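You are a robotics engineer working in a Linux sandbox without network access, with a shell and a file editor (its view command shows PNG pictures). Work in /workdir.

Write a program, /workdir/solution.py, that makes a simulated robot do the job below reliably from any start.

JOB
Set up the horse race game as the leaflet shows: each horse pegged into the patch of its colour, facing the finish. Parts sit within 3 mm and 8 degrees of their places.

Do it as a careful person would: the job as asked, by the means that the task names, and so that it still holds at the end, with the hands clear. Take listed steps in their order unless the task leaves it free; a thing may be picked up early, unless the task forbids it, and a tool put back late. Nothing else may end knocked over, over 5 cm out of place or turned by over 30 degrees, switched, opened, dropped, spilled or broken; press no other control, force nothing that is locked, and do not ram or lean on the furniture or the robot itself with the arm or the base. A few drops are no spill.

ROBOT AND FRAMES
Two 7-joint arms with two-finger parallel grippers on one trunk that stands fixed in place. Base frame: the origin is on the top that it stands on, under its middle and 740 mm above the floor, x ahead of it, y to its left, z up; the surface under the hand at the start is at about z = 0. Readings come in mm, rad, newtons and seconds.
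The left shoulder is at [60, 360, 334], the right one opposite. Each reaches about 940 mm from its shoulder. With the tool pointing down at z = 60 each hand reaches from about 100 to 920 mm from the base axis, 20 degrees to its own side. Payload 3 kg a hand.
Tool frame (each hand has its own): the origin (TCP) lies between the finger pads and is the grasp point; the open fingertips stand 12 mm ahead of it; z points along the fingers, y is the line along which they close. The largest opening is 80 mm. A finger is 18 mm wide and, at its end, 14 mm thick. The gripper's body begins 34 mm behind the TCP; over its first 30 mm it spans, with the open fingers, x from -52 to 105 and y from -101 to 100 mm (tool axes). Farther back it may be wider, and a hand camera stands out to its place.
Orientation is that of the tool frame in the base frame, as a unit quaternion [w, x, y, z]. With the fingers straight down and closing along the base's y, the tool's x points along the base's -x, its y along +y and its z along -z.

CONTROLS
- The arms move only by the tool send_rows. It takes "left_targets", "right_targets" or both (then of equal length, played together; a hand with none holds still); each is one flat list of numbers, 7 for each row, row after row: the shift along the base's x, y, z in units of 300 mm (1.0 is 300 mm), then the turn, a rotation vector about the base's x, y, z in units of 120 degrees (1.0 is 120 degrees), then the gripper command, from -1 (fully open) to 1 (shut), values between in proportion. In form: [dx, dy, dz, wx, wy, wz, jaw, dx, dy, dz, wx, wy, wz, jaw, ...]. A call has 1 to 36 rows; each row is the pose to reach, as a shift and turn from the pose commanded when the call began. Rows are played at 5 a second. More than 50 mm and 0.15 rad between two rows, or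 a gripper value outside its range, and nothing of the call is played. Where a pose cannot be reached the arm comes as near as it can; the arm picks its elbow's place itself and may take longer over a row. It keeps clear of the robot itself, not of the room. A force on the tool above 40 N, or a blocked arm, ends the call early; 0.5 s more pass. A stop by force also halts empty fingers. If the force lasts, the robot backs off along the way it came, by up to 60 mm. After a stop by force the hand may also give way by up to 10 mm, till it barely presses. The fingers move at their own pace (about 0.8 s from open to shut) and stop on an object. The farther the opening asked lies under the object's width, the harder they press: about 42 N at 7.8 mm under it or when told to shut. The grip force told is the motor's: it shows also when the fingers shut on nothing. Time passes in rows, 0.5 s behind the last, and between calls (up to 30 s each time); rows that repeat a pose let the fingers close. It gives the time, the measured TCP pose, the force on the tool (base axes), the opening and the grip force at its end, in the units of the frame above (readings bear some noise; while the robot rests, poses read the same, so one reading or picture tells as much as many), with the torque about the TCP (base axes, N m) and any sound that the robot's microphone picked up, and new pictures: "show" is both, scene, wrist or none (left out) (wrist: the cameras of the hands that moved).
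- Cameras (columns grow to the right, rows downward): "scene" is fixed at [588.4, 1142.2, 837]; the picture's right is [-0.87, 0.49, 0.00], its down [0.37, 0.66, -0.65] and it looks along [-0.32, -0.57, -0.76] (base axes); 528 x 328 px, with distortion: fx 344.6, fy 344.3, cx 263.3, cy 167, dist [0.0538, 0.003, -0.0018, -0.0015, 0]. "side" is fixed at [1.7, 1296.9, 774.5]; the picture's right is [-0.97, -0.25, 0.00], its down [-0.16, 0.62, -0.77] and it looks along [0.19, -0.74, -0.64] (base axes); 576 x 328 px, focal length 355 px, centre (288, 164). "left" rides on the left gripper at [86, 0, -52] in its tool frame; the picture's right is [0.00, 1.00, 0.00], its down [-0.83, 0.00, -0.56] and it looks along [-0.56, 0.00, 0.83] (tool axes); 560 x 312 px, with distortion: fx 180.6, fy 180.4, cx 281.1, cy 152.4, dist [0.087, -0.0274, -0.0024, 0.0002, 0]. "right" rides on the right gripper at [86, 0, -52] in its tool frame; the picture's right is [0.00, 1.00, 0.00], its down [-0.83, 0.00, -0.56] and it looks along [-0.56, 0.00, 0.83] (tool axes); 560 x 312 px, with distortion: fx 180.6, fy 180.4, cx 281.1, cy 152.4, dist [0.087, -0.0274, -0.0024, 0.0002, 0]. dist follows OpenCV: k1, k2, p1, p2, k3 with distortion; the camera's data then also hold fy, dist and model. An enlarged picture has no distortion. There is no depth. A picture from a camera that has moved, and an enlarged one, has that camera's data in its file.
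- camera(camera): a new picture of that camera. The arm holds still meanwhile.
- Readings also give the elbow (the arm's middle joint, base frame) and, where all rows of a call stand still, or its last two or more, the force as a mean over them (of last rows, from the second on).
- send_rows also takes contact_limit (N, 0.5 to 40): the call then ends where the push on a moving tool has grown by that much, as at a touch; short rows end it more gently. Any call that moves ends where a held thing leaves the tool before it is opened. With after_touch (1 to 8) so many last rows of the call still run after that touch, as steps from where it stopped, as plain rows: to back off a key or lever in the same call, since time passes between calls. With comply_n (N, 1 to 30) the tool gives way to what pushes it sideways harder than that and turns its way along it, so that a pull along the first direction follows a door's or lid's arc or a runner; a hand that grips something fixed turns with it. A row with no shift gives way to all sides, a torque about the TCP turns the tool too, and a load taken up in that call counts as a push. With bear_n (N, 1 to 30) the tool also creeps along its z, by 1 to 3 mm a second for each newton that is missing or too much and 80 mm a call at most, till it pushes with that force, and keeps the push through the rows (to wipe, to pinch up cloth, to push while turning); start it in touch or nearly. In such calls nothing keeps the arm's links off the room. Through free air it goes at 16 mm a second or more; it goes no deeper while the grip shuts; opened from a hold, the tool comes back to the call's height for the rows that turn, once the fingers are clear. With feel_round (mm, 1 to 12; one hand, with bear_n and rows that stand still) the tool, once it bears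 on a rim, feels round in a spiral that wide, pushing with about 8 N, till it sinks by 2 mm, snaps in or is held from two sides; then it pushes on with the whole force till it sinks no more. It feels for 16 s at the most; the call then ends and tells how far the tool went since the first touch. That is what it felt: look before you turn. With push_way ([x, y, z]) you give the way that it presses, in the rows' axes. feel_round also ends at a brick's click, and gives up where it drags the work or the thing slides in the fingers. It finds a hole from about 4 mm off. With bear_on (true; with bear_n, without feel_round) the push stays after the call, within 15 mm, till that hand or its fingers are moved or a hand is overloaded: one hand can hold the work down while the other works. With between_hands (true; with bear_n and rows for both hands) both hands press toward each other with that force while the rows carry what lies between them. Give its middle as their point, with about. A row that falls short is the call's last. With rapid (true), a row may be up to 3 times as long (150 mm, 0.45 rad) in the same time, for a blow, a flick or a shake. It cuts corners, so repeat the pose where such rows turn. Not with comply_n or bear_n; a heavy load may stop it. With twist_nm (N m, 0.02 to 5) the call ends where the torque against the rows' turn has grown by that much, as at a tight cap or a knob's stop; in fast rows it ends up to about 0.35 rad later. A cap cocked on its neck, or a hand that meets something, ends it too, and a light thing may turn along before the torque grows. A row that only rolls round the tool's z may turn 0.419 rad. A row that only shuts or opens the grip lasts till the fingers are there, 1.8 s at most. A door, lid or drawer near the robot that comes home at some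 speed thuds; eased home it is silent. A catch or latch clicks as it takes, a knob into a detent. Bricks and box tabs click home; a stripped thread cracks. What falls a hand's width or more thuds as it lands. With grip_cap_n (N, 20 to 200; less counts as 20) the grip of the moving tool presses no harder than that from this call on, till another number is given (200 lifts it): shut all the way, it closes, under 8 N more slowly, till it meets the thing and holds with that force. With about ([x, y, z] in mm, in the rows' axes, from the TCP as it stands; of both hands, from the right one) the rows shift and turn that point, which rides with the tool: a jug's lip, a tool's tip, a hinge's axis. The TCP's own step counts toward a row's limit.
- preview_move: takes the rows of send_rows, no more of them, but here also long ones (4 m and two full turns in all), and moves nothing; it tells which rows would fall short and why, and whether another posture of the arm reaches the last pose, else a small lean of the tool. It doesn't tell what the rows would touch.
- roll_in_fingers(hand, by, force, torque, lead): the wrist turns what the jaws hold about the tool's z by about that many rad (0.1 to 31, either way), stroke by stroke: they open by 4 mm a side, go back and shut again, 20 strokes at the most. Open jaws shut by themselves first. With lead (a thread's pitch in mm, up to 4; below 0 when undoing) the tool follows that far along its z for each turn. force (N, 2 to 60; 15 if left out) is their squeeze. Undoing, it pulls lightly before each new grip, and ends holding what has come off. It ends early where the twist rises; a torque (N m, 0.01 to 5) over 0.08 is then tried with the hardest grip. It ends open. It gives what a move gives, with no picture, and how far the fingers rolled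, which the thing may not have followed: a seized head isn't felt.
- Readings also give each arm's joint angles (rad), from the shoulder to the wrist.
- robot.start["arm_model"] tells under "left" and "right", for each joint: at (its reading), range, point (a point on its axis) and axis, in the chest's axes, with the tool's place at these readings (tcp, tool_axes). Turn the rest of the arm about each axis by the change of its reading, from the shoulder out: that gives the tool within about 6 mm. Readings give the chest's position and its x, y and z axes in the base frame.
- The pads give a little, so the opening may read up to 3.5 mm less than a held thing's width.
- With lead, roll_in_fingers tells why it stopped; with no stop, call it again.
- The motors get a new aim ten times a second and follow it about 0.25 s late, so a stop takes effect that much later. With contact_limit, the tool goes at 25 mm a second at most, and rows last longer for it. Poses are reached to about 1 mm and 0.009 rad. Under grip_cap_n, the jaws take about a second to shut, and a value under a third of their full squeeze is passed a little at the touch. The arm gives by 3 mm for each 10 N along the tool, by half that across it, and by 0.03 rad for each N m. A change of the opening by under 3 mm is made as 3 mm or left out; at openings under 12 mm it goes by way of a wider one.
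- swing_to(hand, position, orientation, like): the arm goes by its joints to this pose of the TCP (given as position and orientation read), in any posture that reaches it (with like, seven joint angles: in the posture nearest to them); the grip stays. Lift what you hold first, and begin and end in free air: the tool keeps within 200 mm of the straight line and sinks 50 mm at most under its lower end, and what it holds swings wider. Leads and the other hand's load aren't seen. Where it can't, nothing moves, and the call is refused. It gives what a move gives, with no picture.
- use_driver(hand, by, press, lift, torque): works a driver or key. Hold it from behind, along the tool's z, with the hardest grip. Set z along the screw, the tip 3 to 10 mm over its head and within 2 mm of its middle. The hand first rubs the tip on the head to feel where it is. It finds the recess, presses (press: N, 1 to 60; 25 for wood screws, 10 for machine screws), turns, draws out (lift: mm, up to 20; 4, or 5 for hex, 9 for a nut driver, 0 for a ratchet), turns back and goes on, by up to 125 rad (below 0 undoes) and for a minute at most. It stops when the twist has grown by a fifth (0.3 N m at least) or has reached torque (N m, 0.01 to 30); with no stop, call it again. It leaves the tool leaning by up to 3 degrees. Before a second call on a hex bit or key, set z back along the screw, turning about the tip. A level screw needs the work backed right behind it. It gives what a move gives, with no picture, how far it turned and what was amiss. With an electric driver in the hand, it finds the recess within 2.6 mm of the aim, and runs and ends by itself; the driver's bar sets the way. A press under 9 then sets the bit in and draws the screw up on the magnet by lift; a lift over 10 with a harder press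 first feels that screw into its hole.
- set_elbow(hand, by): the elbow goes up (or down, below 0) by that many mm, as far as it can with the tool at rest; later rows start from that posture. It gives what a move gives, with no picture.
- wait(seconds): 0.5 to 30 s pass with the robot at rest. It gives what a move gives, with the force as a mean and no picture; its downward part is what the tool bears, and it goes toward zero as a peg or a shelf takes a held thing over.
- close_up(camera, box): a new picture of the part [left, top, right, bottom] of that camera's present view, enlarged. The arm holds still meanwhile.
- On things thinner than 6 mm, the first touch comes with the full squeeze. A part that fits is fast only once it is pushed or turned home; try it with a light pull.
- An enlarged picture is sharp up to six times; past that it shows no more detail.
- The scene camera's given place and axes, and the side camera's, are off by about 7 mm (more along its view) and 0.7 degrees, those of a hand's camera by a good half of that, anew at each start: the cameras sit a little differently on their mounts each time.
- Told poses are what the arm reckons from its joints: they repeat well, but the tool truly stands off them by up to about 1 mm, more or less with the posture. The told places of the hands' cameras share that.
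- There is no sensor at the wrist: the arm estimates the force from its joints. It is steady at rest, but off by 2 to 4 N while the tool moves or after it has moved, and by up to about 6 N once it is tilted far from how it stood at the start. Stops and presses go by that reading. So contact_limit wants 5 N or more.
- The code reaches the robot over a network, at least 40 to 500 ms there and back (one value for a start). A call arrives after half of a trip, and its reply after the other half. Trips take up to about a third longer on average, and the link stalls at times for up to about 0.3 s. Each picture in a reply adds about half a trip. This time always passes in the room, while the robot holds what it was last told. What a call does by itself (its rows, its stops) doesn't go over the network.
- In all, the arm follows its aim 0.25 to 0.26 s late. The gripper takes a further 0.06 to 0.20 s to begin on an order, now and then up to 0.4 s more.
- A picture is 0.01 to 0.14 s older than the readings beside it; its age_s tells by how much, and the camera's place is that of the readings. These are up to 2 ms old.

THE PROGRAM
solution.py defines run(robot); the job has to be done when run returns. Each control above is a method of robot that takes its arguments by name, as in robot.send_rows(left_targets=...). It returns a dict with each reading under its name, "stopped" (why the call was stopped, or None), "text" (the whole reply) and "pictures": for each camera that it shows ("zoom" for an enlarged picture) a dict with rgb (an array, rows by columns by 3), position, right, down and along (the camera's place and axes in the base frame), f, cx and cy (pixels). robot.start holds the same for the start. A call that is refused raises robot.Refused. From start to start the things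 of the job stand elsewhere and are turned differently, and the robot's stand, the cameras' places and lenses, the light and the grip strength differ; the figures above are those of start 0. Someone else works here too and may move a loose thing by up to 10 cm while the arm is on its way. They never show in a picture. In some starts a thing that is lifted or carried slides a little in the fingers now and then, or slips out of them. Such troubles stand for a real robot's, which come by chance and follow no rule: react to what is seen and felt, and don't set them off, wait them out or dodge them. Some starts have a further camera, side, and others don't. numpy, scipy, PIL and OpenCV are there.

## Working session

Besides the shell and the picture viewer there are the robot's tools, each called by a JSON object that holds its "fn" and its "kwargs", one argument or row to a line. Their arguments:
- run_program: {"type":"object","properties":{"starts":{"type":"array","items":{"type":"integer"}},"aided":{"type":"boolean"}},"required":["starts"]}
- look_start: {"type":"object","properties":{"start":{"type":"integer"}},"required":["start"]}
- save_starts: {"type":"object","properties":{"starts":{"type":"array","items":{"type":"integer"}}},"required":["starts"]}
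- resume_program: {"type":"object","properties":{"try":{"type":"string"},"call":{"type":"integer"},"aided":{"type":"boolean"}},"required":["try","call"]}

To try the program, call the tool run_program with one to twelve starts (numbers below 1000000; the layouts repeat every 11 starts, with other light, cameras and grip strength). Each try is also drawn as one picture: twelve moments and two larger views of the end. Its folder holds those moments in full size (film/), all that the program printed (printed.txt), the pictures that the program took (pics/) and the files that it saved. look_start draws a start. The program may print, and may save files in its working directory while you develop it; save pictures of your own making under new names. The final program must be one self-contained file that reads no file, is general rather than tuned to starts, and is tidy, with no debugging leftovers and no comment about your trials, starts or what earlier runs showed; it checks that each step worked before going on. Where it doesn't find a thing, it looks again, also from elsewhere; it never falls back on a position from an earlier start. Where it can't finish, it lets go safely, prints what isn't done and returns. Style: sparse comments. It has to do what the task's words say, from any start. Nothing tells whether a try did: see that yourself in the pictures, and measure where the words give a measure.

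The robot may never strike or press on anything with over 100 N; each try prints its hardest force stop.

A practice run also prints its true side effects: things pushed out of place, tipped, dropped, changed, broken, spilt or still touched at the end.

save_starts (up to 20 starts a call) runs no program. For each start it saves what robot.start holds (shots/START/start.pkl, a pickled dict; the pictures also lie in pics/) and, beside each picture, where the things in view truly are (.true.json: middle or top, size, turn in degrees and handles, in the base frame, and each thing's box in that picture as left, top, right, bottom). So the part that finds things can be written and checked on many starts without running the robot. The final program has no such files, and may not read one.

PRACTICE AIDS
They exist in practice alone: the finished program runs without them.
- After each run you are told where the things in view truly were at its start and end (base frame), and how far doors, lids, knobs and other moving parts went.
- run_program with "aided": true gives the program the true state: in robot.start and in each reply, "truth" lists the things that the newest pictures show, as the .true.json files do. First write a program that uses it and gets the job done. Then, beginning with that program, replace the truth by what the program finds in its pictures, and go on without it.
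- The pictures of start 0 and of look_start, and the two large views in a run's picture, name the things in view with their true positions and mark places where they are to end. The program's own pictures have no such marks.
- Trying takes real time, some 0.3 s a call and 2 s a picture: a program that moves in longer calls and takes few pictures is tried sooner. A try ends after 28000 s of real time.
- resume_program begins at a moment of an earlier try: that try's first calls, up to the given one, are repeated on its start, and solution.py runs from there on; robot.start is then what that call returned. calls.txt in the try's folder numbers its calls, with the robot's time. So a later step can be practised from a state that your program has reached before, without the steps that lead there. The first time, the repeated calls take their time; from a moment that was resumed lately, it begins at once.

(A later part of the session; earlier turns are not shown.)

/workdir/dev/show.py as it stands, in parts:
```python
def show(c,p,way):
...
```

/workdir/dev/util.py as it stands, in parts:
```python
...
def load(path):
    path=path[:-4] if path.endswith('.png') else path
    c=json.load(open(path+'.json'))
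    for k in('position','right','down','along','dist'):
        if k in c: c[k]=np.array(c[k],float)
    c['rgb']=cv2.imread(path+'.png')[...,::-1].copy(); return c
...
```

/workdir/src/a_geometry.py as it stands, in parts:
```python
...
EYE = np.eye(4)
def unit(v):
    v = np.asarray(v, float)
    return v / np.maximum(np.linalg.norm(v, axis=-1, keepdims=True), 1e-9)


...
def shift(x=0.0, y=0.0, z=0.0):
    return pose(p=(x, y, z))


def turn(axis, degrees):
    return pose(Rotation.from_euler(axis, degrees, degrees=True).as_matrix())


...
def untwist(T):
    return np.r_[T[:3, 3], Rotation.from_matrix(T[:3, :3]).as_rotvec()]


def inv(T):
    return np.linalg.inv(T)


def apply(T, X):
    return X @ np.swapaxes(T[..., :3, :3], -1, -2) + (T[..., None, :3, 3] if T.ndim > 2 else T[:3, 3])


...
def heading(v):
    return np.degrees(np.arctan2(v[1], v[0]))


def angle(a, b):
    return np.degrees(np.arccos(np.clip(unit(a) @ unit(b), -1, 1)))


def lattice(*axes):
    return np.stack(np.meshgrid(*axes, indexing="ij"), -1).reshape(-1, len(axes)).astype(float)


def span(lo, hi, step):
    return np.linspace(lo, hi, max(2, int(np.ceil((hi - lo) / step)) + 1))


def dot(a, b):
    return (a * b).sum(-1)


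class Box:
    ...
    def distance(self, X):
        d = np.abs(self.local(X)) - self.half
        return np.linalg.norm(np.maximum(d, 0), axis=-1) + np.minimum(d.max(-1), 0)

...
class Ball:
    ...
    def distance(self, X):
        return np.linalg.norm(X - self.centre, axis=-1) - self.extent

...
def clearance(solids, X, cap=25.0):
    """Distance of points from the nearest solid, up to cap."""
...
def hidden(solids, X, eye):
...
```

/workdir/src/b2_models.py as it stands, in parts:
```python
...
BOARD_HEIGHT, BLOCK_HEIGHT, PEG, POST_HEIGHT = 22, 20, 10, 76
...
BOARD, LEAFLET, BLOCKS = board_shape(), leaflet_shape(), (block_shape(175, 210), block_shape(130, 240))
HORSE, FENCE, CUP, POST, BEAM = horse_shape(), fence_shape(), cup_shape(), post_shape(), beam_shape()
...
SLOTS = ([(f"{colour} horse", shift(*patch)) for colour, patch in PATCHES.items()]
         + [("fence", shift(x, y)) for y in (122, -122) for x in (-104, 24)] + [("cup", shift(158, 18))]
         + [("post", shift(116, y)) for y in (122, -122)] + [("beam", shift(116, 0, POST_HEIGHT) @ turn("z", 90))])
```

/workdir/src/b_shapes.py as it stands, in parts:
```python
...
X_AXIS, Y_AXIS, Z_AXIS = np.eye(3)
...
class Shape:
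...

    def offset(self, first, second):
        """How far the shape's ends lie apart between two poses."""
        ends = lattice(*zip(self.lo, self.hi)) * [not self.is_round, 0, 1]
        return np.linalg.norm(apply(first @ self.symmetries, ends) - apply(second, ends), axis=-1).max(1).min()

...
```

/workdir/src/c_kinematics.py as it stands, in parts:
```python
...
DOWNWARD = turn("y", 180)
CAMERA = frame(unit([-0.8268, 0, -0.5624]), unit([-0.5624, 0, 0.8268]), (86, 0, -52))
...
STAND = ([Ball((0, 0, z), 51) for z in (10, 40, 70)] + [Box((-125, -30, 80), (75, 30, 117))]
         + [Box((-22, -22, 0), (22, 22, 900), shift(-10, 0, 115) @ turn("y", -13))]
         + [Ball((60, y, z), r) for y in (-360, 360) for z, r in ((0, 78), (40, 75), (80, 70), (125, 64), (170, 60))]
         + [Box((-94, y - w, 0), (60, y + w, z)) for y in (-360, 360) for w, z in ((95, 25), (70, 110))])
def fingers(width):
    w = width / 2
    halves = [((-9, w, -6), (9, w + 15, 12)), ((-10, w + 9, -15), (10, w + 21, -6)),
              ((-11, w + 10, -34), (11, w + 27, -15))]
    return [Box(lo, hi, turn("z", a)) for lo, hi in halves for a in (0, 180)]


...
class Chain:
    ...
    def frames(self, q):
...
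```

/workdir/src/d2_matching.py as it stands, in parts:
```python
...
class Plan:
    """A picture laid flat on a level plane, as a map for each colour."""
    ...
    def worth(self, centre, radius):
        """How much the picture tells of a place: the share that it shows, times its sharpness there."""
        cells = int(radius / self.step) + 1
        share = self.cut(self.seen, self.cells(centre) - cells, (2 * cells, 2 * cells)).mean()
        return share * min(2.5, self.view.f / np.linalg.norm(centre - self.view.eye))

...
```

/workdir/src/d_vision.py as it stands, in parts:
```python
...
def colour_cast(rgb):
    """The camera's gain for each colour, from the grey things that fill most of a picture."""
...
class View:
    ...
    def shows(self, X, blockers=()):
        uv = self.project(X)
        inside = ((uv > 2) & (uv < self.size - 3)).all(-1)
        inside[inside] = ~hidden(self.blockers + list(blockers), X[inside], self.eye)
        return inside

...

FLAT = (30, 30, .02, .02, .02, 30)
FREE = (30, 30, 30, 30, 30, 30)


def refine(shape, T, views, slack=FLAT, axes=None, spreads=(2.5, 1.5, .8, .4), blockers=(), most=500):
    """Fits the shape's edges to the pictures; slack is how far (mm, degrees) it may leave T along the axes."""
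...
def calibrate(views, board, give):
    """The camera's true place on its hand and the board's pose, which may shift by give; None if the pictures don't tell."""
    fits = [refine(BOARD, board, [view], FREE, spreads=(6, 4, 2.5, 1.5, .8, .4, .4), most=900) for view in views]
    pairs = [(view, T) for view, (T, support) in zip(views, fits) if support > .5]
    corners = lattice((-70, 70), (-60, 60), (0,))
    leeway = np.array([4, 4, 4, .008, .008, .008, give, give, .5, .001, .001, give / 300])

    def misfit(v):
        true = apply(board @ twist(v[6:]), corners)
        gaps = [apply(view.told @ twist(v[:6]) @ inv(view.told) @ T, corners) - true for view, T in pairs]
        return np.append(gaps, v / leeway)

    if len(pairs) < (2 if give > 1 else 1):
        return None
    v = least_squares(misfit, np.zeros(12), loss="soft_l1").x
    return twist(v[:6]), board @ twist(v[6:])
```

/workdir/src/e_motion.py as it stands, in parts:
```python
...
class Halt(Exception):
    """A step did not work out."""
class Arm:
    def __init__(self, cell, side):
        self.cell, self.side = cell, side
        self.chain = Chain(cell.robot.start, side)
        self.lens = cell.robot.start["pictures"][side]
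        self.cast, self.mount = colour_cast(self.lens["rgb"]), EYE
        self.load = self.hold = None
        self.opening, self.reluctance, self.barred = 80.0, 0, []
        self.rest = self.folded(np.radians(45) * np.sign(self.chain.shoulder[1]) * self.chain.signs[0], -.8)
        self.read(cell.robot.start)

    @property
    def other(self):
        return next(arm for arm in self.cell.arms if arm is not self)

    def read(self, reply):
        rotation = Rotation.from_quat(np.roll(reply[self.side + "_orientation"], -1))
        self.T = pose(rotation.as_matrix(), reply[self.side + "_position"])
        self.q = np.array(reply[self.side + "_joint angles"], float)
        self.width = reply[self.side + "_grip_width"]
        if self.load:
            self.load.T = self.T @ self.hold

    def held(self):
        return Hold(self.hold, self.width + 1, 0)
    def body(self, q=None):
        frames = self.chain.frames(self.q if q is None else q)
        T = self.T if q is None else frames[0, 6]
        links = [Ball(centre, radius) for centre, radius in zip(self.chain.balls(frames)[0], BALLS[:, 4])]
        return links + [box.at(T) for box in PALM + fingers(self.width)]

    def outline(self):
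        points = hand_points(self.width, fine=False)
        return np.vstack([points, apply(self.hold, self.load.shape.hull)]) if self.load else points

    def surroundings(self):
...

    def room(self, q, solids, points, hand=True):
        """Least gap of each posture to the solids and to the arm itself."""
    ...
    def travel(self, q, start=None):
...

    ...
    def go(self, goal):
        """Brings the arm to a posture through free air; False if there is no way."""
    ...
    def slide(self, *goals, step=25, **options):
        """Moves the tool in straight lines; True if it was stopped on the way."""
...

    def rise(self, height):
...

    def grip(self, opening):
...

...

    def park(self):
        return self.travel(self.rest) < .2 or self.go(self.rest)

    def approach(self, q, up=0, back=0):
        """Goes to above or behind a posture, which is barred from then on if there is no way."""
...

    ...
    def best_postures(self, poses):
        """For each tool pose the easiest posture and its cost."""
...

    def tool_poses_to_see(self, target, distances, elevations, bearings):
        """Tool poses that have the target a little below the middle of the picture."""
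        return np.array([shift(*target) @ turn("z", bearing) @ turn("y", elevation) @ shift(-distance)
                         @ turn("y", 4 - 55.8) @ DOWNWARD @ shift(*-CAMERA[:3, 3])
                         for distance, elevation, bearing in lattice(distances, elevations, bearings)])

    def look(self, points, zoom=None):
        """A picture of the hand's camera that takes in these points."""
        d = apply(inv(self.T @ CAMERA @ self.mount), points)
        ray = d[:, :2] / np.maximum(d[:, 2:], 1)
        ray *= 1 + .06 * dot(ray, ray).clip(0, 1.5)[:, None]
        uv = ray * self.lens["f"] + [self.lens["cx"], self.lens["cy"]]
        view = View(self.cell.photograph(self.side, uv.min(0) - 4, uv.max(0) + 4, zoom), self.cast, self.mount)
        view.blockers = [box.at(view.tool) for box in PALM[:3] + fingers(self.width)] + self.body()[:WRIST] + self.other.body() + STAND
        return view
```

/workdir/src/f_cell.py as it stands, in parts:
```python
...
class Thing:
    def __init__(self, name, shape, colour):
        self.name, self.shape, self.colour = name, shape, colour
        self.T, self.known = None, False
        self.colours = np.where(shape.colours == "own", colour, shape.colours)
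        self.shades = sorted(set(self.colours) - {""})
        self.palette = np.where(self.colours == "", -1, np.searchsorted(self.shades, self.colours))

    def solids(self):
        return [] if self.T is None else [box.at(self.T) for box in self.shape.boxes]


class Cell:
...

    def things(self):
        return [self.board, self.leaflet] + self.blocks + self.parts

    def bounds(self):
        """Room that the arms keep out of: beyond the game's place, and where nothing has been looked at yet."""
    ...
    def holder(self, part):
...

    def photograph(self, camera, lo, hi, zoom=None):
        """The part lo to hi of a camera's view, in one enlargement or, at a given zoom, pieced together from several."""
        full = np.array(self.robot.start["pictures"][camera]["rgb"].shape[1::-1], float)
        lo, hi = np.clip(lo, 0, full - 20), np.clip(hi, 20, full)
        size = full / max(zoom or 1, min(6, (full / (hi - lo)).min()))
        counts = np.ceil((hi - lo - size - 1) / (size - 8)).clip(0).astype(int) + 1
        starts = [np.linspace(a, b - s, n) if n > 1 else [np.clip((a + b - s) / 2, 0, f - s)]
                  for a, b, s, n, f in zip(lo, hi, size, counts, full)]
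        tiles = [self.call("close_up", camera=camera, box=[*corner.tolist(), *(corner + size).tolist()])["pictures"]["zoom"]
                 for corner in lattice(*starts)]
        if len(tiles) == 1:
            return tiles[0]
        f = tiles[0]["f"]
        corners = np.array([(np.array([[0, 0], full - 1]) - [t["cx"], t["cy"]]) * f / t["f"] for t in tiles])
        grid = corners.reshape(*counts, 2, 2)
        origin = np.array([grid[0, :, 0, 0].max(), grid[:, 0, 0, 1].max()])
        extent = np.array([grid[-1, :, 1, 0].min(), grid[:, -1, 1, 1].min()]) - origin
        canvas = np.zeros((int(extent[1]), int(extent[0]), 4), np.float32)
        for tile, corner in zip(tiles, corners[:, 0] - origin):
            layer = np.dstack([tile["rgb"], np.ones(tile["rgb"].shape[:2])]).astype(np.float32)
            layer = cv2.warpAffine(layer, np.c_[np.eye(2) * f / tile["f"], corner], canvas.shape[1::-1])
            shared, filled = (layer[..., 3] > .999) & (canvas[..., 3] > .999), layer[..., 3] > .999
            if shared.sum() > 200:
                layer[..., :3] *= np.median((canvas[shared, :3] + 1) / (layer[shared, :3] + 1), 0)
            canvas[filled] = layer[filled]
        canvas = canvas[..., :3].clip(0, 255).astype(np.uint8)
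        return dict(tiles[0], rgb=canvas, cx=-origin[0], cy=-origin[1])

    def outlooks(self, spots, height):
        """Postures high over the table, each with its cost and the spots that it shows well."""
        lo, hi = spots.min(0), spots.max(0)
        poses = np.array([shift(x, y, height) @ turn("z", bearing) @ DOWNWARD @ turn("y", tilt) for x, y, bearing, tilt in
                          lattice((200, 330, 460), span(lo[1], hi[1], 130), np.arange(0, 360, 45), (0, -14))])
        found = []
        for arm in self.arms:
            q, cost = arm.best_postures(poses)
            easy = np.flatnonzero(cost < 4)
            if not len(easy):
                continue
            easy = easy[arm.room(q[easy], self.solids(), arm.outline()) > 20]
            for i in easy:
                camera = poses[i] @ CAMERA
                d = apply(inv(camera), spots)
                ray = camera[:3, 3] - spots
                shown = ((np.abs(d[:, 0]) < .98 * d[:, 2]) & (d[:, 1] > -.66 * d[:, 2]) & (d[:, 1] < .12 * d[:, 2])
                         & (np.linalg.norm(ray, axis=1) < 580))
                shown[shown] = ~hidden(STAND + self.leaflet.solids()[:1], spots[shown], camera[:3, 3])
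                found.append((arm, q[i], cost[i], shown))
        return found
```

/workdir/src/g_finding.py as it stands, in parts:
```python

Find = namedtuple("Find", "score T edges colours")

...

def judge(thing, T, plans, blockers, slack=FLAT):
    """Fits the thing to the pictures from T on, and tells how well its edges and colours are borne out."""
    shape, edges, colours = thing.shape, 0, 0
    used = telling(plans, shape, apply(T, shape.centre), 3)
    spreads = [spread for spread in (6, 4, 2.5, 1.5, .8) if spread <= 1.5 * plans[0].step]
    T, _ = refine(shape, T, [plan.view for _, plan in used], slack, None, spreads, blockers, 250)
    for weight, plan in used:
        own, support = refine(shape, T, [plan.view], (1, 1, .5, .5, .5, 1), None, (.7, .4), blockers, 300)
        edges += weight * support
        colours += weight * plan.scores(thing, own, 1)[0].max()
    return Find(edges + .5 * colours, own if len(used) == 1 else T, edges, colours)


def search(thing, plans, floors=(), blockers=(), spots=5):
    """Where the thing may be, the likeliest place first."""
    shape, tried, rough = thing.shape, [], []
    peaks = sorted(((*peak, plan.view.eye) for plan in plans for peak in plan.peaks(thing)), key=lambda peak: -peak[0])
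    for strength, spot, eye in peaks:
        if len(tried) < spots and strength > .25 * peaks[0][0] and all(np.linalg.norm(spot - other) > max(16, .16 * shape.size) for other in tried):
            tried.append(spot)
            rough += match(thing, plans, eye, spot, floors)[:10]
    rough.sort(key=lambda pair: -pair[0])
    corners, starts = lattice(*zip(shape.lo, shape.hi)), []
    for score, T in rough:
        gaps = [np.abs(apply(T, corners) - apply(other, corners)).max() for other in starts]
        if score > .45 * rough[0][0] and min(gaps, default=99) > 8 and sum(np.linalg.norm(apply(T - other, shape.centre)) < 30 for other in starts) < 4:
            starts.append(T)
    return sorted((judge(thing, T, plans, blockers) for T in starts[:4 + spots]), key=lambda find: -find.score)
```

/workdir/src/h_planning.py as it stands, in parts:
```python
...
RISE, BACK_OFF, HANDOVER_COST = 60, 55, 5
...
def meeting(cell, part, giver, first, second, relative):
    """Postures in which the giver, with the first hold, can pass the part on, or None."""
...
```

```bash
cd /workdir
python3 - <<'E'
def sub(f,a,b,n=1):
    s=open(f).read(); assert a in s,(f,a); open(f,'w').write(s.replace(a,b) if n==0 else s.replace(a,b,n))
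f='/workdir/src/f_cell.py'
s=open(f).read()
s=s[:s.index('\n    def outlooks')]
s=s.replace('''        self.T, self.known = None, False
''','''        self.T, self.known, self.not_at = None, False, []
''').replace('''    def solids(self):
        return [] if self.T is None''','''    @property
    def centre(self):
        return apply(self.T, self.shape.centre)

    def solids(self):
        return [] if self.T is None''').replace('''    def things(self):
        return [self.board, self.leaflet] + self.blocks + self.parts

''','').replace('''    def photograph(''','''    def move_floor(self, floor, T):
        """Sets the pose of the board or a block, and takes along what stands on it."""
        if floor.T is not None:
            T = max(T @ floor.shape.symmetries, key=lambda option: option[:3, 0] @ floor.T[:3, 0])
            for part in self.parts:
                if part.T is not None and not self.holder(part) and floor.solids()[0].distance(part.centre * [1, 1, 0]) < 1:
                    part.T = T @ inv(floor.T) @ part.T
        floor.T, floor.known = T, True

    def photograph(''')
open(f,'w').write(s)
f='/workdir/src/b_shapes.py'
sub(f,'''    def offset(self, first, second):''','''    def corners(self, T=EYE, margin=0):
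        return apply(T, lattice(*zip(self.lo - margin, self.hi + margin)))

    def offset(self, first, second):''')
sub(f,'ends = lattice(*zip(self.lo, self.hi)) * [not self.is_round, 0, 1]','ends = self.corners() * [not self.is_round, 0, 1]')
f='/workdir/src/g_finding.py'
sub(f,'corners, starts = lattice(*zip(shape.lo, shape.hi)), []','corners, starts = shape.corners(), []')
sub(f,'''    shape, tried, rough = thing.shape, [], []
''','''    shape, tried, rough = thing.shape, [], []
    for plan in plans:
        plan.maps.pop(thing.colour, None)
''')
sub(f,'def judge(thing, T, plans, blockers, slack=FLAT):','def judge(thing, T, plans, blockers):')
sub(f,'[plan.view for _, plan in used], slack, None,','[plan.view for _, plan in used], on_level(shape, T), None,')
f='/workdir/src/d_vision.py'
sub(f,'''FLAT = (30, 30, .02, .02, .02, 30)
FREE = (30, 30, 30, 30, 30, 30)


def refine(shape, T, views, slack=FLAT, axes''','''def on_level(shape, T, give=.02):
    """The slack of a thing that rests on a level top."""
    return 30, 30, give, give / 3, give / 3, .02 if shape.is_round and abs(T[2, 2]) > .9 else 30


def refine(shape, T, views, slack, axes''')
sub(f,'[view], FREE, spreads','[view], [30] * 6, spreads')
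E
cat > src/i_survey.py <<'E'


# ---------------------------------------------------------------- looking round

Outlook = namedtuple("Outlook", "arm q cost shown")
SURE, OUTLOOK_HEIGHT = .6, 325


def outlooks(cell, spots, earlier):
    """Postures high over the table, each with the spots that it shows well and from a side not yet taken."""
    lo, hi = spots.min(0), spots.max(0)
    more = max(0, 200 - (hi[1] - lo[1]) / 2)
    poses = np.array([shift(x, y, OUTLOOK_HEIGHT) @ turn("z", bearing) @ DOWNWARD @ turn("y", tilt) for x, y, bearing, tilt in
                      lattice((200, 330, 460), span(lo[1] - more, hi[1] + more, 130), np.arange(0, 360, 45), (0, -14))])
    taken, found = [unit(view.eye - spots) * view.shows(spots)[:, None] for view in earlier], []
    for arm in cell.arms:
        q, cost = arm.best_postures(poses)
        easy = np.flatnonzero(cost < 4)
        for i in easy[arm.room(q[easy], cell.solids(arm.load), arm.outline()) > 20] if len(easy) else ():
            camera = poses[i] @ CAMERA
            d, ray = apply(inv(camera), spots), camera[:3, 3] - spots
            shown = (np.abs(d[:, 0]) < .98 * d[:, 2]) & (d[:, 1] > -.66 * d[:, 2]) & (d[:, 1] < .12 * d[:, 2]) & (dot(ray, ray) < 580 ** 2)
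            for side in taken:
                shown &= dot(side, unit(ray)) < .9
            shown[shown] = ~hidden(STAND + cell.leaflet.solids()[:1], spots[shown], camera[:3, 3])
            found.append(Outlook(arm, q[i], cost[i] + arm.reluctance, shown))
    return found


def tour(cell, spots, earlier=(), most=7):
    """Pictures from above that together show the spots."""
    options, wanted, views = outlooks(cell, spots, earlier), np.ones(len(spots), bool), []
    while options and len(views) < most:
        options.sort(key=lambda option: (option.shown & wanted).sum() / (8 + option.cost - option.arm.other.is_parked))
        arm, q, _, shown = options.pop()
        new = spots[shown & wanted]
        if len(new) <= len(spots) / 150:
            break
        if arm.other.park() and arm.go(q):
            views.append(arm.look(np.vstack(new[:, None] + lattice((-45, 45), (-45, 45), (-15, 40))), 3))
            wanted &= ~(shown & views[-1].shows(spots))
    return views


def spots_round(cell, centre, reach):
    """Places on the table, within reach of a centre along x and y, where a part may be."""
    lo, hi = np.maximum(centre[:2] - reach, [20, -2000]), np.minimum(centre[:2] + reach, [630, 2000])
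    spots = lattice(span(lo[0], hi[0], 25), span(lo[1], hi[1], 25), (15,))
    return spots[(clearance(STAND, spots) > 20) & (clearance(cell.leaflet.solids(), spots) > 13)]


def table_spots(cell):
    return spots_round(cell, cell.board.centre + [0, 20, 0], np.array([400, 490]))


def glimpse_board(cell):
    """The likeliest pose of the board by the fixed cameras."""
    best = Find(0, None)
    for camera in sorted({"scene", "side"} & set(cell.robot.start["pictures"])):
        if best.score < SURE + .15:
            picture = cell.photograph(camera, np.zeros(2), np.full(2, 1000.))
            view = View(picture, colour_cast(picture["rgb"]), blockers=STAND + [solid for arm in cell.arms for solid in arm.body()])
            best = max([best] + search(cell.board, [Plan(view, (0, -900), (750, 900), 4)], spots=4), key=lambda find: find.score)
    return best


def find_board(cell):
    """Finds the board with a hand's camera, first near where it is thought to be."""
    views = []
    for reach, most in ((170, 1), (260, 3), (600, 5)):
        centre = cell.board.centre
        views += tour(cell, spots_round(cell, centre, reach), views, most)
        plans = [Plan(view, (0, centre[1] - reach - 200), (750, centre[1] + reach + 200), 4) for view in views]
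        finds = search(cell.board, plans, blockers=[solid for part in cell.parts for solid in part.solids()], spots=4)
        if finds and finds[0].score > SURE:
            cell.move_floor(cell.board, finds[0].T)
            return views
    raise Halt("the board was not found")


def align_camera(arm, count, give):
    """Learns how the hand's camera sits from pictures of the board, taken from several sides."""
    cell, views, taken = arm.cell, [], []
    near = np.clip(apply(inv(cell.board.T), arm.chain.shoulder)[0], -70, 70)
    distances, elevations, bearings = lattice((230, 290, 380), (38, 50, 65, 80), np.arange(0, 360, 20)).T
    arm.other.park()
    for along, across in ((1, 0), (.2, 0), (1, 30), (.6, -30))[:count]:
        target = apply(cell.board.T, np.array([near * along, across, 0]))
        q, cost = arm.best_postures(np.array([tool_pose_to_see(target, *way) for way in zip(distances, elevations, bearings)]))
        cost += 2 * (distances > 300) + 1.5 * (elevations < 45) + sum(3 * np.cos(np.radians(bearings - old)).clip(0) ** 2 for old in taken)
        for i in np.argsort(cost)[:25]:
            if cost[i] < 10 and arm.room(q[i], arm.surroundings(), arm.outline())[0] > 20 and arm.go(q[i]):
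                taken.append(bearings[i])
                views.append(arm.look(target + lattice((-1, 1), (-1, 1), (0,)) * distances[i] / 4))
                break
    result = calibrate(views, cell.board.T, give)
    if result:
        arm.mount, cell.board.T = result
    return bool(result)


def is_doubtful(thing, plans, blockers):
    """Whether the pictures show the place of a thing well, but not the thing."""
    if max(plan.worth(thing.centre, thing.shape.size / 3) for plan in plans) < .6:
        return False
    find = judge(thing, thing.T, plans, blockers)
    return find.score < SURE - .1 or thing.shape.offset(find.T, thing.T) > 6


def find_fixtures(cell, views):
    x, y = cell.board.centre[:2]
    if cell.leaflet.T is None:
        finds = search(cell.leaflet, [Plan(view, (x + 140, y - 400), (720, y + 400), 4) for view in views], spots=3)
        cell.leaflet.T = finds[0].T if finds and finds[0].score > .45 else None
    sheet = cell.leaflet.solids()[:1]
    blockers = sheet + [solid for part in cell.parts for solid in part.solids()]
    plans = [Plan(view, (-60, y - 520), (720, y + 600), 4, sheet, [cell.board]) for view in views]
    for block in cell.blocks:
        if not block.known or is_doubtful(block, plans, blockers):
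            finds = search(block, plans, blockers=blockers, spots=3)
            if finds and finds[0].score > .45:
                cell.move_floor(block, finds[0].T)


def take_stock(cell, views):
    """Checks what is known against the pictures, and searches them for whatever is missing."""
    find_fixtures(cell, views)
    y, floors, sheet = cell.board.centre[1], cell.floors(), cell.leaflet.solids()[:1]
    known, finds = [cell.board], {}
    plans = [Plan(view, (-60, y - 560), (720, y + 620), 2, sheet, known) for view in views]
    for part in cell.parts:
        if part.known and not cell.holder(part) and not cell.is_seated(part):
            part.known = not is_doubtful(part, plans, floors + sheet)
    known += [part for part in cell.parts if part.known]
    for part in [part for part in cell.parts[::-1] if not part.known]:
        if part.name not in finds:
            spots = {FENCE: 20, POST: 8}.get(part.shape, 10 if part.colour == "black" else 4)
            finds[part.name] = search(part, plans, floors, floors + sheet, spots)
        taken = [solid for other in known[1:] for solid in other.solids()]
        for score, T in finds[part.name]:
            refuted = any(np.linalg.norm(apply(T, part.shape.centre) - spot) < 15 for spot in part.not_at)
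            if score > SURE + .2 * refuted and (clearance(taken, apply(T, part.shape.hull)) < 0).mean() < .1:
                part.T, part.known = T, True
                known.append(part)
                break


def hunt(cell, part, views=()):
    """Looks for a part, first round its last place, then all over the table and from other sides."""
    regions = [] if part.T is None else [spots_round(cell, part.centre, 125)]
    last, part.T, part.known = part.T, None, False
    for spots in regions + [table_spots(cell)] * 2:
        views = [*tour(cell, spots, views), *views]
        take_stock(cell, views)
        if part.known:
            return
        if last is not None:
            part.not_at.append(apply(last, part.shape.centre))
    raise Halt(f"the {part.name} was not found")


def get_ready(cell):
    """Finds the board, learns the hands' cameras and surveys the table."""
    glimpse = glimpse_board(cell)
    for arm in cell.arms:
        if arm.T[2, 3] < OUTLOOK_HEIGHT:
            arm.rise(OUTLOOK_HEIGHT + 10 - arm.T[2, 3])
    for arm in cell.arms:
        arm.park()
    if glimpse.score < SURE:
        glimpse = max(glimpse, glimpse_board(cell), key=lambda find: find.score)
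    if glimpse.T is None:
        raise Halt("the board was not found")
    cell.board.T = glimpse.T
    for _ in range(3):
        find_board(cell)
        near, far = sorted(cell.arms, key=lambda arm: abs(arm.chain.shoulder[1] - cell.board.centre[1]))
        if align_camera(near, 4, 30):
            break
    else:
        raise Halt("the board could not be measured")
    far.reluctance = 0 if align_camera(far, 3, .5) else 4
    views = []
    for _ in range(2):
        if cell.leaflet.T is None or not all(thing.known for thing in cell.blocks + cell.parts):
            views += tour(cell, table_spots(cell), views)
            take_stock(cell, views)
    cell.surveyed = True
E
cat > src/j_job.py <<'E'


# ---------------------------------------------------------------- handling the parts

BORNE_OUT, TOUCH = .42, 8
IN_HAND = (5, .6, 5, .8, 8, .8)
NUDGES = [(0, 0), (0, 0), (2, 0), (-2, 0), (0, 2), (0, -2)]


def obstructions(cell, part):
    return cell.floors() + cell.leaflet.solids()[:1] + [solid for other in cell.parts if other is not part for solid in other.solids()]


def inspect(arm, part):
    """Fits a resting part to a new picture: the picture, and its pose there or None."""
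    view = arm.look(part.shape.corners(part.T, 18))
    T, support = refine(part.shape, part.T, [view], on_level(part.shape, part.T, .6), blockers=obstructions(arm.cell, part))
    return view, T if support > BORNE_OUT and part.shape.offset(T, part.T) < 8 else None


def gauge(arm, view):
    """Measures how the held part lies between the fingers."""
    part, blockers = arm.load, obstructions(arm.cell, arm.load)

    def fit(x, z, pitch):
        start = view.tool @ shift(x, 0, z) @ turn("y", pitch) @ arm.hold
        return refine(part.shape, start, [view], IN_HAND, view.tool, blockers=blockers)

    T, support = fit(0, 0, 0)
    if support < BORNE_OUT:
        T, support = max((fit(*slip) for slip in lattice((0, -8, 8), (0, -8, 8), (0, -12, 12, -25, 25))), key=lambda pair: pair[1])
    if support > .8 * BORNE_OUT:
        arm.hold = inv(view.tool) @ T
        part.T = arm.T @ arm.hold


def close_on(arm, part, hold):
    """Shuts the fingers; True if they have the part where it is as wide as meant."""
    opening = arm.opening
    arm.grip(0)
    if -4.5 < arm.width - hold.width < 3:
        return True
    arm.grip(opening)
    return False


def pick(cell, part, station):
    arm = station.arm
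    arm.other.park()
    arm.grip(station.opening)
    arm.approach(station.q, up=RISE)
    view, seen = inspect(arm, part)
    if seen is None:
        return hunt(cell, part, [view])
    target = seen @ inv(part.T) @ station.T @ inv(view.tool) @ arm.T
    arm.slide(shift(z=RISE - 8) @ target, target, contact_limit=TOUCH)
    if arm.T[2, 3] - target[2, 3] > 3.5 or not close_on(arm, part, station.hold):
        arm.rise(RISE)
        arm.barred.append(station.q)
        part.known = False
        raise Halt(f"the {part.name} was missed")
    arm.load, arm.hold = part, station.hold.T
    arm.rise(RISE)
    gauge(arm, arm.look(part.shape.corners(part.T, 12)))


def hand_over(cell, part, meeting):
    giver, taker = meeting.giver, meeting.taker
    taker.park()
    taker.grip(meeting.hold.width + 14)
    giver.approach(meeting.giving)
    taker.approach(meeting.taking, back=BACK_OFF)
    planned = giver.hold
    gauge(giver, giver.look(part.shape.corners(part.T, 12)))
    if part.shape.offset(planned, giver.hold) > 5:
        return
    view = taker.look(part.shape.corners(part.T, 15))
    seen, support = refine(part.shape, part.T, [view], (2, 2, 2, 1, 2, 1), giver.T)
    target = (seen if support > BORNE_OUT else part.T) @ inv(planned) @ meeting.T @ inv(view.tool) @ taker.T
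    taker.slide(target @ shift(z=8 - BACK_OFF), target, contact_limit=TOUCH)
    if np.linalg.norm((taker.T - target)[:3, 3]) > 3.5 or not close_on(taker, part, meeting.hold):
        taker.slide(taker.T @ shift(z=-BACK_OFF), contact_limit=2 * TOUCH)
        taker.barred.append(meeting.taking)
        raise Halt(f"the {part.name} was not handed over")
    giver.load, taker.load, taker.hold = None, part, inv(meeting.T) @ planned
    giver.grip(giver.width + 11)
    giver.slide(giver.T @ shift(z=-BACK_OFF), contact_limit=2 * TOUCH)
    giver.park()
    gauge(taker, taker.look(part.shape.corners(part.T, 12)))


def aim(arm, seat):
    """The tool pose that brings the held part to a pose on the board, by one picture of both."""
    cell, part = arm.cell, arm.load
    view = arm.look(np.vstack([part.shape.corners(part.T, 6), part.shape.corners(cell.board.T @ seat, 30)]))
    gauge(arm, view)
    blockers = [solid for other in cell.parts for solid in other.solids()]
    board, support = refine(BOARD, cell.board.T, [view], (5, 5, 1.5, .3, .3, 2), blockers=blockers, most=900)
    if support < BORNE_OUT or np.linalg.norm(((board - cell.board.T) @ seat)[:3, 3]) > 6:
        arm.rise(RISE)
        find_board(cell)
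        raise Halt("the board was not where it had been")
    return board @ seat @ inv(arm.hold) @ inv(view.tool) @ arm.T


def height_over(arm, target):
    """How far the higher end of the held part is from being down."""
    ends = apply(arm.hold, arm.load.shape.corners())
    return (apply(arm.T, ends) - apply(target, ends))[:, 2].max()


def release(arm, opening):
    arm.load = None
    arm.grip(opening)
    arm.rise(RISE)


def place(cell, part, slot, station):
    arm = station.arm
    seat = inv(cell.board.T) @ station.T @ station.hold.T
    arm.other.park()
    arm.approach(station.q, up=RISE)
    target = aim(arm, seat)
    if part.shape.offset(station.hold.T, arm.hold) > 5:
        return
    for nudge in NUDGES:
        arm.slide(shift(z=PEG + 9) @ target, contact_limit=2 * TOUCH)
        target = shift(*nudge) @ aim(arm, seat)
        arm.slide(shift(z=PEG + 3) @ target, shift(z=-4) @ target, step=4, contact_limit=TOUCH)
        if 2 < height_over(arm, target) < PEG - 2.5:
            arm.slide(shift(z=-6) @ target, step=3, contact_limit=18)
        if height_over(arm, target) < 2.5:
            break
    else:
        arm.rise(RISE)
        arm.barred.append(station.q)
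        raise Halt(f"the {part.name} did not go in")
    release(arm, station.opening)
    part.T = cell.board.T @ slot
    view, seen = inspect(arm, part)
    if seen is None or part.shape.offset(seen, part.T) > 4:
        hunt(cell, part, [view])


# ---------------------------------------------------------------- the job

def choose(cell, name, goal):
    """The part of this name that is easiest to bring to the goal, and the way."""
    parts = [part for part in cell.parts if part.name == name and not cell.is_seated(part)]
    parts = [part for part in parts if cell.holder(part)] or parts
    if not any(part.known for part in parts):
        hunt(cell, parts[0])
    best = np.inf, [], None
    for part in sorted((part for part in parts if part.known), key=lambda part: np.linalg.norm(part.centre - goal[:3, 3])):
        if best[0] > HANDOVER_COST + 2:
            best = min(best, (*plan(cell, part, goal), part), key=lambda way: way[0])
    if not best[1]:
        raise Halt(f"there is no way to bring the {name} to its place")
    return best[2], best[1]


def fill(cell, name, slot):
    for arm in cell.arms:
        arm.barred.clear()
    mishaps = 0
    for _ in range(16):
        if cell.is_filled(name, slot) or mishaps > 5:
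            break
        try:
            part, steps = choose(cell, name, cell.board.T @ slot)
            if not cell.holder(part):
                pick(cell, part, steps[0])
            elif len(steps) > 2:
                hand_over(cell, part, steps[1])
            else:
                place(cell, part, slot, steps[1])
        except Halt as trouble:
            mishaps += 1
            print("Trying again:", trouble)


def run(robot):
    cell = Cell(robot)
    try:
        get_ready(cell)
        for name, slot in SLOTS:
            fill(cell, name, slot)
    except (Halt, robot.Refused) as trouble:
        print("Stopped:", trouble)
    for arm in cell.arms:
        arm.park()
    undone = [name for name, slot in SLOTS if not cell.is_filled(name, slot)]
    print("Not set up: " + ", ".join(undone) if undone else "The game is set up.")
E
python3 - <<'E'
def sub(f,a,b,n=1):
    s=open(f).read(); assert a in s,(f,a); open(f,'w').write(s.replace(a,b) if n==0 else s.replace(a,b,n))
f='/workdir/src/f_cell.py'
sub(f,'''    def move_floor(''','''    def sits_in(self, part, name, slot):
        return part.name == name and part.known and not self.holder(part) and part.shape.offset(part.T, self.board.T @ slot) < 3

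    def is_seated(self, part):
        return any(self.sits_in(part, *step) for step in SLOTS)

    def is_filled(self, name, slot):
        return any(self.sits_in(part, name, slot) for part in self.parts)

    def move_floor(''')
f='/workdir/src/e_motion.py'
s=open(f).read()
a=s.index('    def tool_poses_to_see'); b=s.index('    def look(')
s=s[:a]+s[b:]
s=s.replace('''    def park(self):
        return self.travel(self.rest) < .2 or self.go(self.rest)''','''    def park(self):
        return self.is_parked or self.go(self.rest)''').replace('''    def read(self, reply):''','''    @property
    def is_parked(self):
        return self.travel(self.rest) < .2

    def read(self, reply):''')
open(f,'w').write(s)
f='/workdir/src/i_survey.py'
sub(f,'''def align_camera(''','''def tool_pose_to_see(target, distance, elevation, bearing):
    """The tool pose that has the target a little above the middle of the picture."""
    return (shift(*target) @ turn("z", bearing) @ turn("y", elevation) @ shift(-distance)
            @ turn("y", -52) @ DOWNWARD @ shift(*-CAMERA[:3, 3]))


def align_camera(''')
f='/workdir/src/g_finding.py'
sub(f,'"score T edges colours"','"score T"')
sub(f,'else T, edges, colours)','else T)')
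E
cat > dev/wrap.py <<'E'


# DEV
import pickle,time,sys,io,traceback
np.set_printoptions(precision=1,suppress=True,linewidth=220)
exec(open('/workdir/dev/show.py').read()) if False else None
def _show(way):
    if not way[1]: return 'NO WAY'
    o=f'{way[0]:.1f}'
    for st in way[1]:
        if isinstance(st,Station):
            if st.T is None: continue
            o+=f' [{st.arm.side[0]} c{st.cost:.1f} tilt{angle(st.T[:3,2],-Z_AXIS):.0f} roll{np.degrees(np.arcsin(st.T[2,1])):.0f} at{inv(st.hold.T)[:3,3].round()} w{st.hold.width:.0f}+{st.opening-st.hold.width:.0f}]'
        else: o+=f' <meet {st.giver.chain.frames(st.giving)[0,6,:3,3].round()} w{st.hold.width:.0f}>'
    return o
_K=np.array([1,1,1,57.3,57.3,57.3])
class _Rec:
    def __init__(s,robot,log):
        s.robot,s.start,s.Refused,s.log,s.n,s.t=robot,robot.start,robot.Refused,log,0,0
        s.out=open('rec.pkl','wb'); pickle.dump(robot.start,s.out); s.truth=[]
    def __getattr__(s,name):
        def f(**k):
            s.n+=1
            try: r=getattr(s.robot,name)(**k)
            except s.Refused as e:
                pickle.dump((name,k,str(e)),s.out); s.log('  REFUSED',name,k.get('hand'),np.array(k.get('position',0)),str(e)[:160]); raise
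            q=dict(r); q['pictures']={c:dict(p,rgb=cv2.imencode('.png',p['rgb'])[1].tobytes()) for c,p in r.get('pictures',{}).items()}
            pickle.dump((name,k,q),s.out); s.out.flush(); s.t=r.get('t',s.t); s.truth=r.get('truth') or s.truth
            if name=='send_rows' and (r['stopped'] or 'contact_limit' in k):
                sd='left' if 'left_targets' in k else 'right'
                s.log('   rows',sd[0],len(k[sd+'_targets'])//7,np.array(r[sd+'_position']),'F',np.array(r[sd+'_force']),'w',r[sd+'_grip_width'],str(r['stopped'])[:60])
            if name=='swing_to' and r['stopped']: s.log('   SWING STOPPED',r['text'][:300])
            for line in r.get('text','').split('\n'):
                if 'sound' in line.lower() or 'heard' in line.lower(): s.log('   SOUND',line[:200])
            return r
        return f
_run=run
def run(robot):
    G=globals(); file=open('log.txt','w'); t0=time.process_time()
    def log(*a): print(f'{R.n:4d} {R.t:6.1f} {time.process_time()-t0:4.0f}',*a,file=file,flush=True)
    R=_Rec(robot,log); depth=[]
    def tr(name,centre):
        ts=[t for t in R.truth if name in t['name']]
        if not ts: return ''
        t=min(ts,key=lambda t:np.linalg.norm(centre-t['centre'])); return f"| true {np.array(t['centre'])-centre} yaw {t['yaw']} tilt {t.get('tilt')}"
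    def hook(name,before=None,after=None):
        f=G[name]
        def g(*a,**k):
            if before: before(*a,**k)
            depth.append(name)
            try: r=f(*a,**k)
            except Halt as e:
                if len(depth)<3: log('HALT in',name,e)
                raise
            finally: depth.pop()
            if after: after(r,*a,**k)
            return r
        G[name]=g
    names={HORSE:'horse',FENCE:'fence',CUP:'cup',POST:'post',BEAM:'beam',BOARD:'board'}
    def refined(r,shape,T,views,*a,**k):
        if depth and depth[-1] in('inspect','gauge','aim','hand_over'):
            v=views[0]; ax=v.tool if depth[-1]=='gauge' else EYE; C=apply(r[0],shape.centre)
            d=np.r_[(C-apply(T,shape.centre))@ax[:3,:3],untwist(r[0]@inv(T))[3:]@ax[:3,:3]*57.3]
            log('    fit',depth[-1],names[shape],f'{r[1]:.2f}',d,f'yaw {heading(r[0][:3,0]):.1f} tilt {angle(r[0][:3,2],Z_AXIS):.1f}',tr(names[shape],C))
    hook('refine',None,refined)
    hook('glimpse_board',None,lambda r,c:log('glimpse',round(r.score,2),r.T is not None and (r.T[:2,3],round(heading(r.T[:3,0])))))
    hook('find_board',None,lambda r,c:log('board',len(r),c.board.T[:3,3],round(heading(c.board.T[:3,0]),1)))
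    hook('align_camera',None,lambda r,a,*_:log('align',a.side,r,untwist(a.mount)*_K,a.cell.board.T[:3,3],round(heading(a.cell.board.T[:3,0]),1)))
    hook('tour',None,lambda r,*a,**k:log('tour',[v.eye for v in r]))
    hook('search',None,lambda r,th,*a,**k:log('   search',th.name,[(round(float(f.score),2),*apply(f.T,th.shape.centre).round().astype(int).tolist()) for f in r[:5]]))
    hook('is_doubtful',None,lambda r,th,*a:r and log('   doubtful',th.name))
    hook('take_stock',None,lambda r,c,v:log('stock; missing',[p.name for p in c.parts+c.blocks if not p.known],c.leaflet.T is not None))
    hook('hunt',lambda c,p,*a:log('HUNT',p.name))
    hook('plan',None,lambda r,c,p,g:log(' plan',p.name,p.centre,_show(r)))
    hook('fill',lambda c,n,s:log('=== ',n,s[:3,3]))
    for n in('pick','hand_over','place'): hook(n,(lambda n:lambda *a:log(' ',n))(n))
    for n in('inspect','gauge','aim'): hook(n)
    hook('close_on',None,lambda r,a,p,h:log('   closed',r,a.width,h.width))
    hook('height_over',None,lambda r,a,t:log('   height',round(r,1),(a.T-t)[:3,3]))
    _run(R); log('end')
E
cat > dev/mk.sh <<'E'
#!/bin/sh
cd /workdir; cat src/a_geometry.py src/b_shapes.py src/b2_models.py src/c_kinematics.py src/d_vision.py src/d2_matching.py src/g_finding.py src/e_motion.py src/f_cell.py src/h_planning.py src/i_survey.py src/j_job.py "$@" > solution.py
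E
sed -i '/if False else None/d' dev/wrap.py
dev/mk.sh dev/wrap.py; python3 -c "import solution"; python3 -m pyflakes solution.py 2>&1 | head; wc solution.py
```

```text
python3.13: No module named pyflakes
 1818 11697 92374 solution.py
```

{"fn": "run_program", "kwargs": {
  "starts": [3],
  "aided": true
}}

```text
start 3: the program ran to its end; ended at 810 s after 550 calls; force stops 0; side effects: none; picture: runs/015_start3/film.png
truly, at the start (base frame, mm): race track board middle [333.0, 36.0, 11.0], turned -86.0 degrees; red horse middle [214.0, 465.0, 25.0], turned -81.0 degrees; blue horse middle [457.0, 277.0, 25.0], turned 90.0 degrees; yellow horse middle [279.0, 502.0, 25.0], turned 74.0 degrees; purple horse middle [59.0, 175.0, 25.0], turned 123.0 degrees; orange horse middle [500.0, 296.0, 25.0], turned -97.0 degrees; black horse middle [438.0, 504.0, 25.0], turned -158.0 degrees; white fence middle [225.0, -248.0, 30.0], turned -90.0 degrees; white fence middle [93.0, -128.0, 20.0], turned 95.0 degrees; white fence middle [315.0, -248.0, 30.0], turned -90.0 degrees; white fence middle [111.0, -207.0, 20.0], turned -1.0 degrees; striped post middle [415.0, -200.0, 58.0], turned -90.0 degrees; striped post middle [415.0, -248.0, 58.0], turned -90.0 degrees; little gold cup middle [516.0, -275.0, 25.0], turned 66.0 degrees; finish beam middle [357.0, -355.0, 13.0], turned -85.0 degrees; race game leaflet middle [615.0, 16.0, 133.0], turned -90.0 degrees
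truly, at the end (base frame, mm): race track board middle [333.0, 36.0, 11.0], turned -86.0 degrees; red horse middle [413.0, 174.0, 37.0], turned -86.0 degrees; blue horse middle [382.0, 108.0, 37.0], turned -86.0 degrees; yellow horse middle [342.0, 169.0, 37.0], turned -86.0 degrees; purple horse middle [310.0, 103.0, 37.0], turned -87.0 degrees; orange horse middle [270.0, 165.0, 37.0], turned -87.0 degrees; black horse middle [238.0, 98.0, 37.0], turned -86.0 degrees; white fence middle [457.0, 21.0, 32.0], turned -86.0 degrees; white fence middle [204.0, 132.0, 32.0], turned 94.0 degrees; white fence middle [447.0, 148.0, 32.0], turned -86.0 degrees; white fence middle [111.0, -207.0, 20.0], turned -1.0 degrees; striped post middle [463.0, -70.0, 60.0], turned 138.0 degrees; striped post middle [219.0, -88.0, 60.0], turned -10.0 degrees; little gold cup middle [362.0, -120.0, 37.0], turned -67.0 degrees; finish beam middle [341.0, -78.0, 110.0], turned -86.0 degrees; strawberry ring donut middle [320.0, -594.0, 18.0], turned -66.0 degrees
Trying again: the left arm has no way there
Trying again: the black horse did not go in
Trying again: the black horse did not go in
Trying again: the orange horse did not go in
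Trying again: the orange horse did not go in
Trying again: the orange horse did not go in
Trying again: the right arm has no way there
Trying again: the right arm has no way there
Trying again: the right arm has no way there
Trying again: the fence did not go in
Trying again: the left arm has no way there
Trying again: the left arm has no way there
Trying again: the left arm has no way there
Trying again: the left arm has no way there
Trying again: the left arm has no way there
Trying again: the left arm has no way there
Not set up: fence
```

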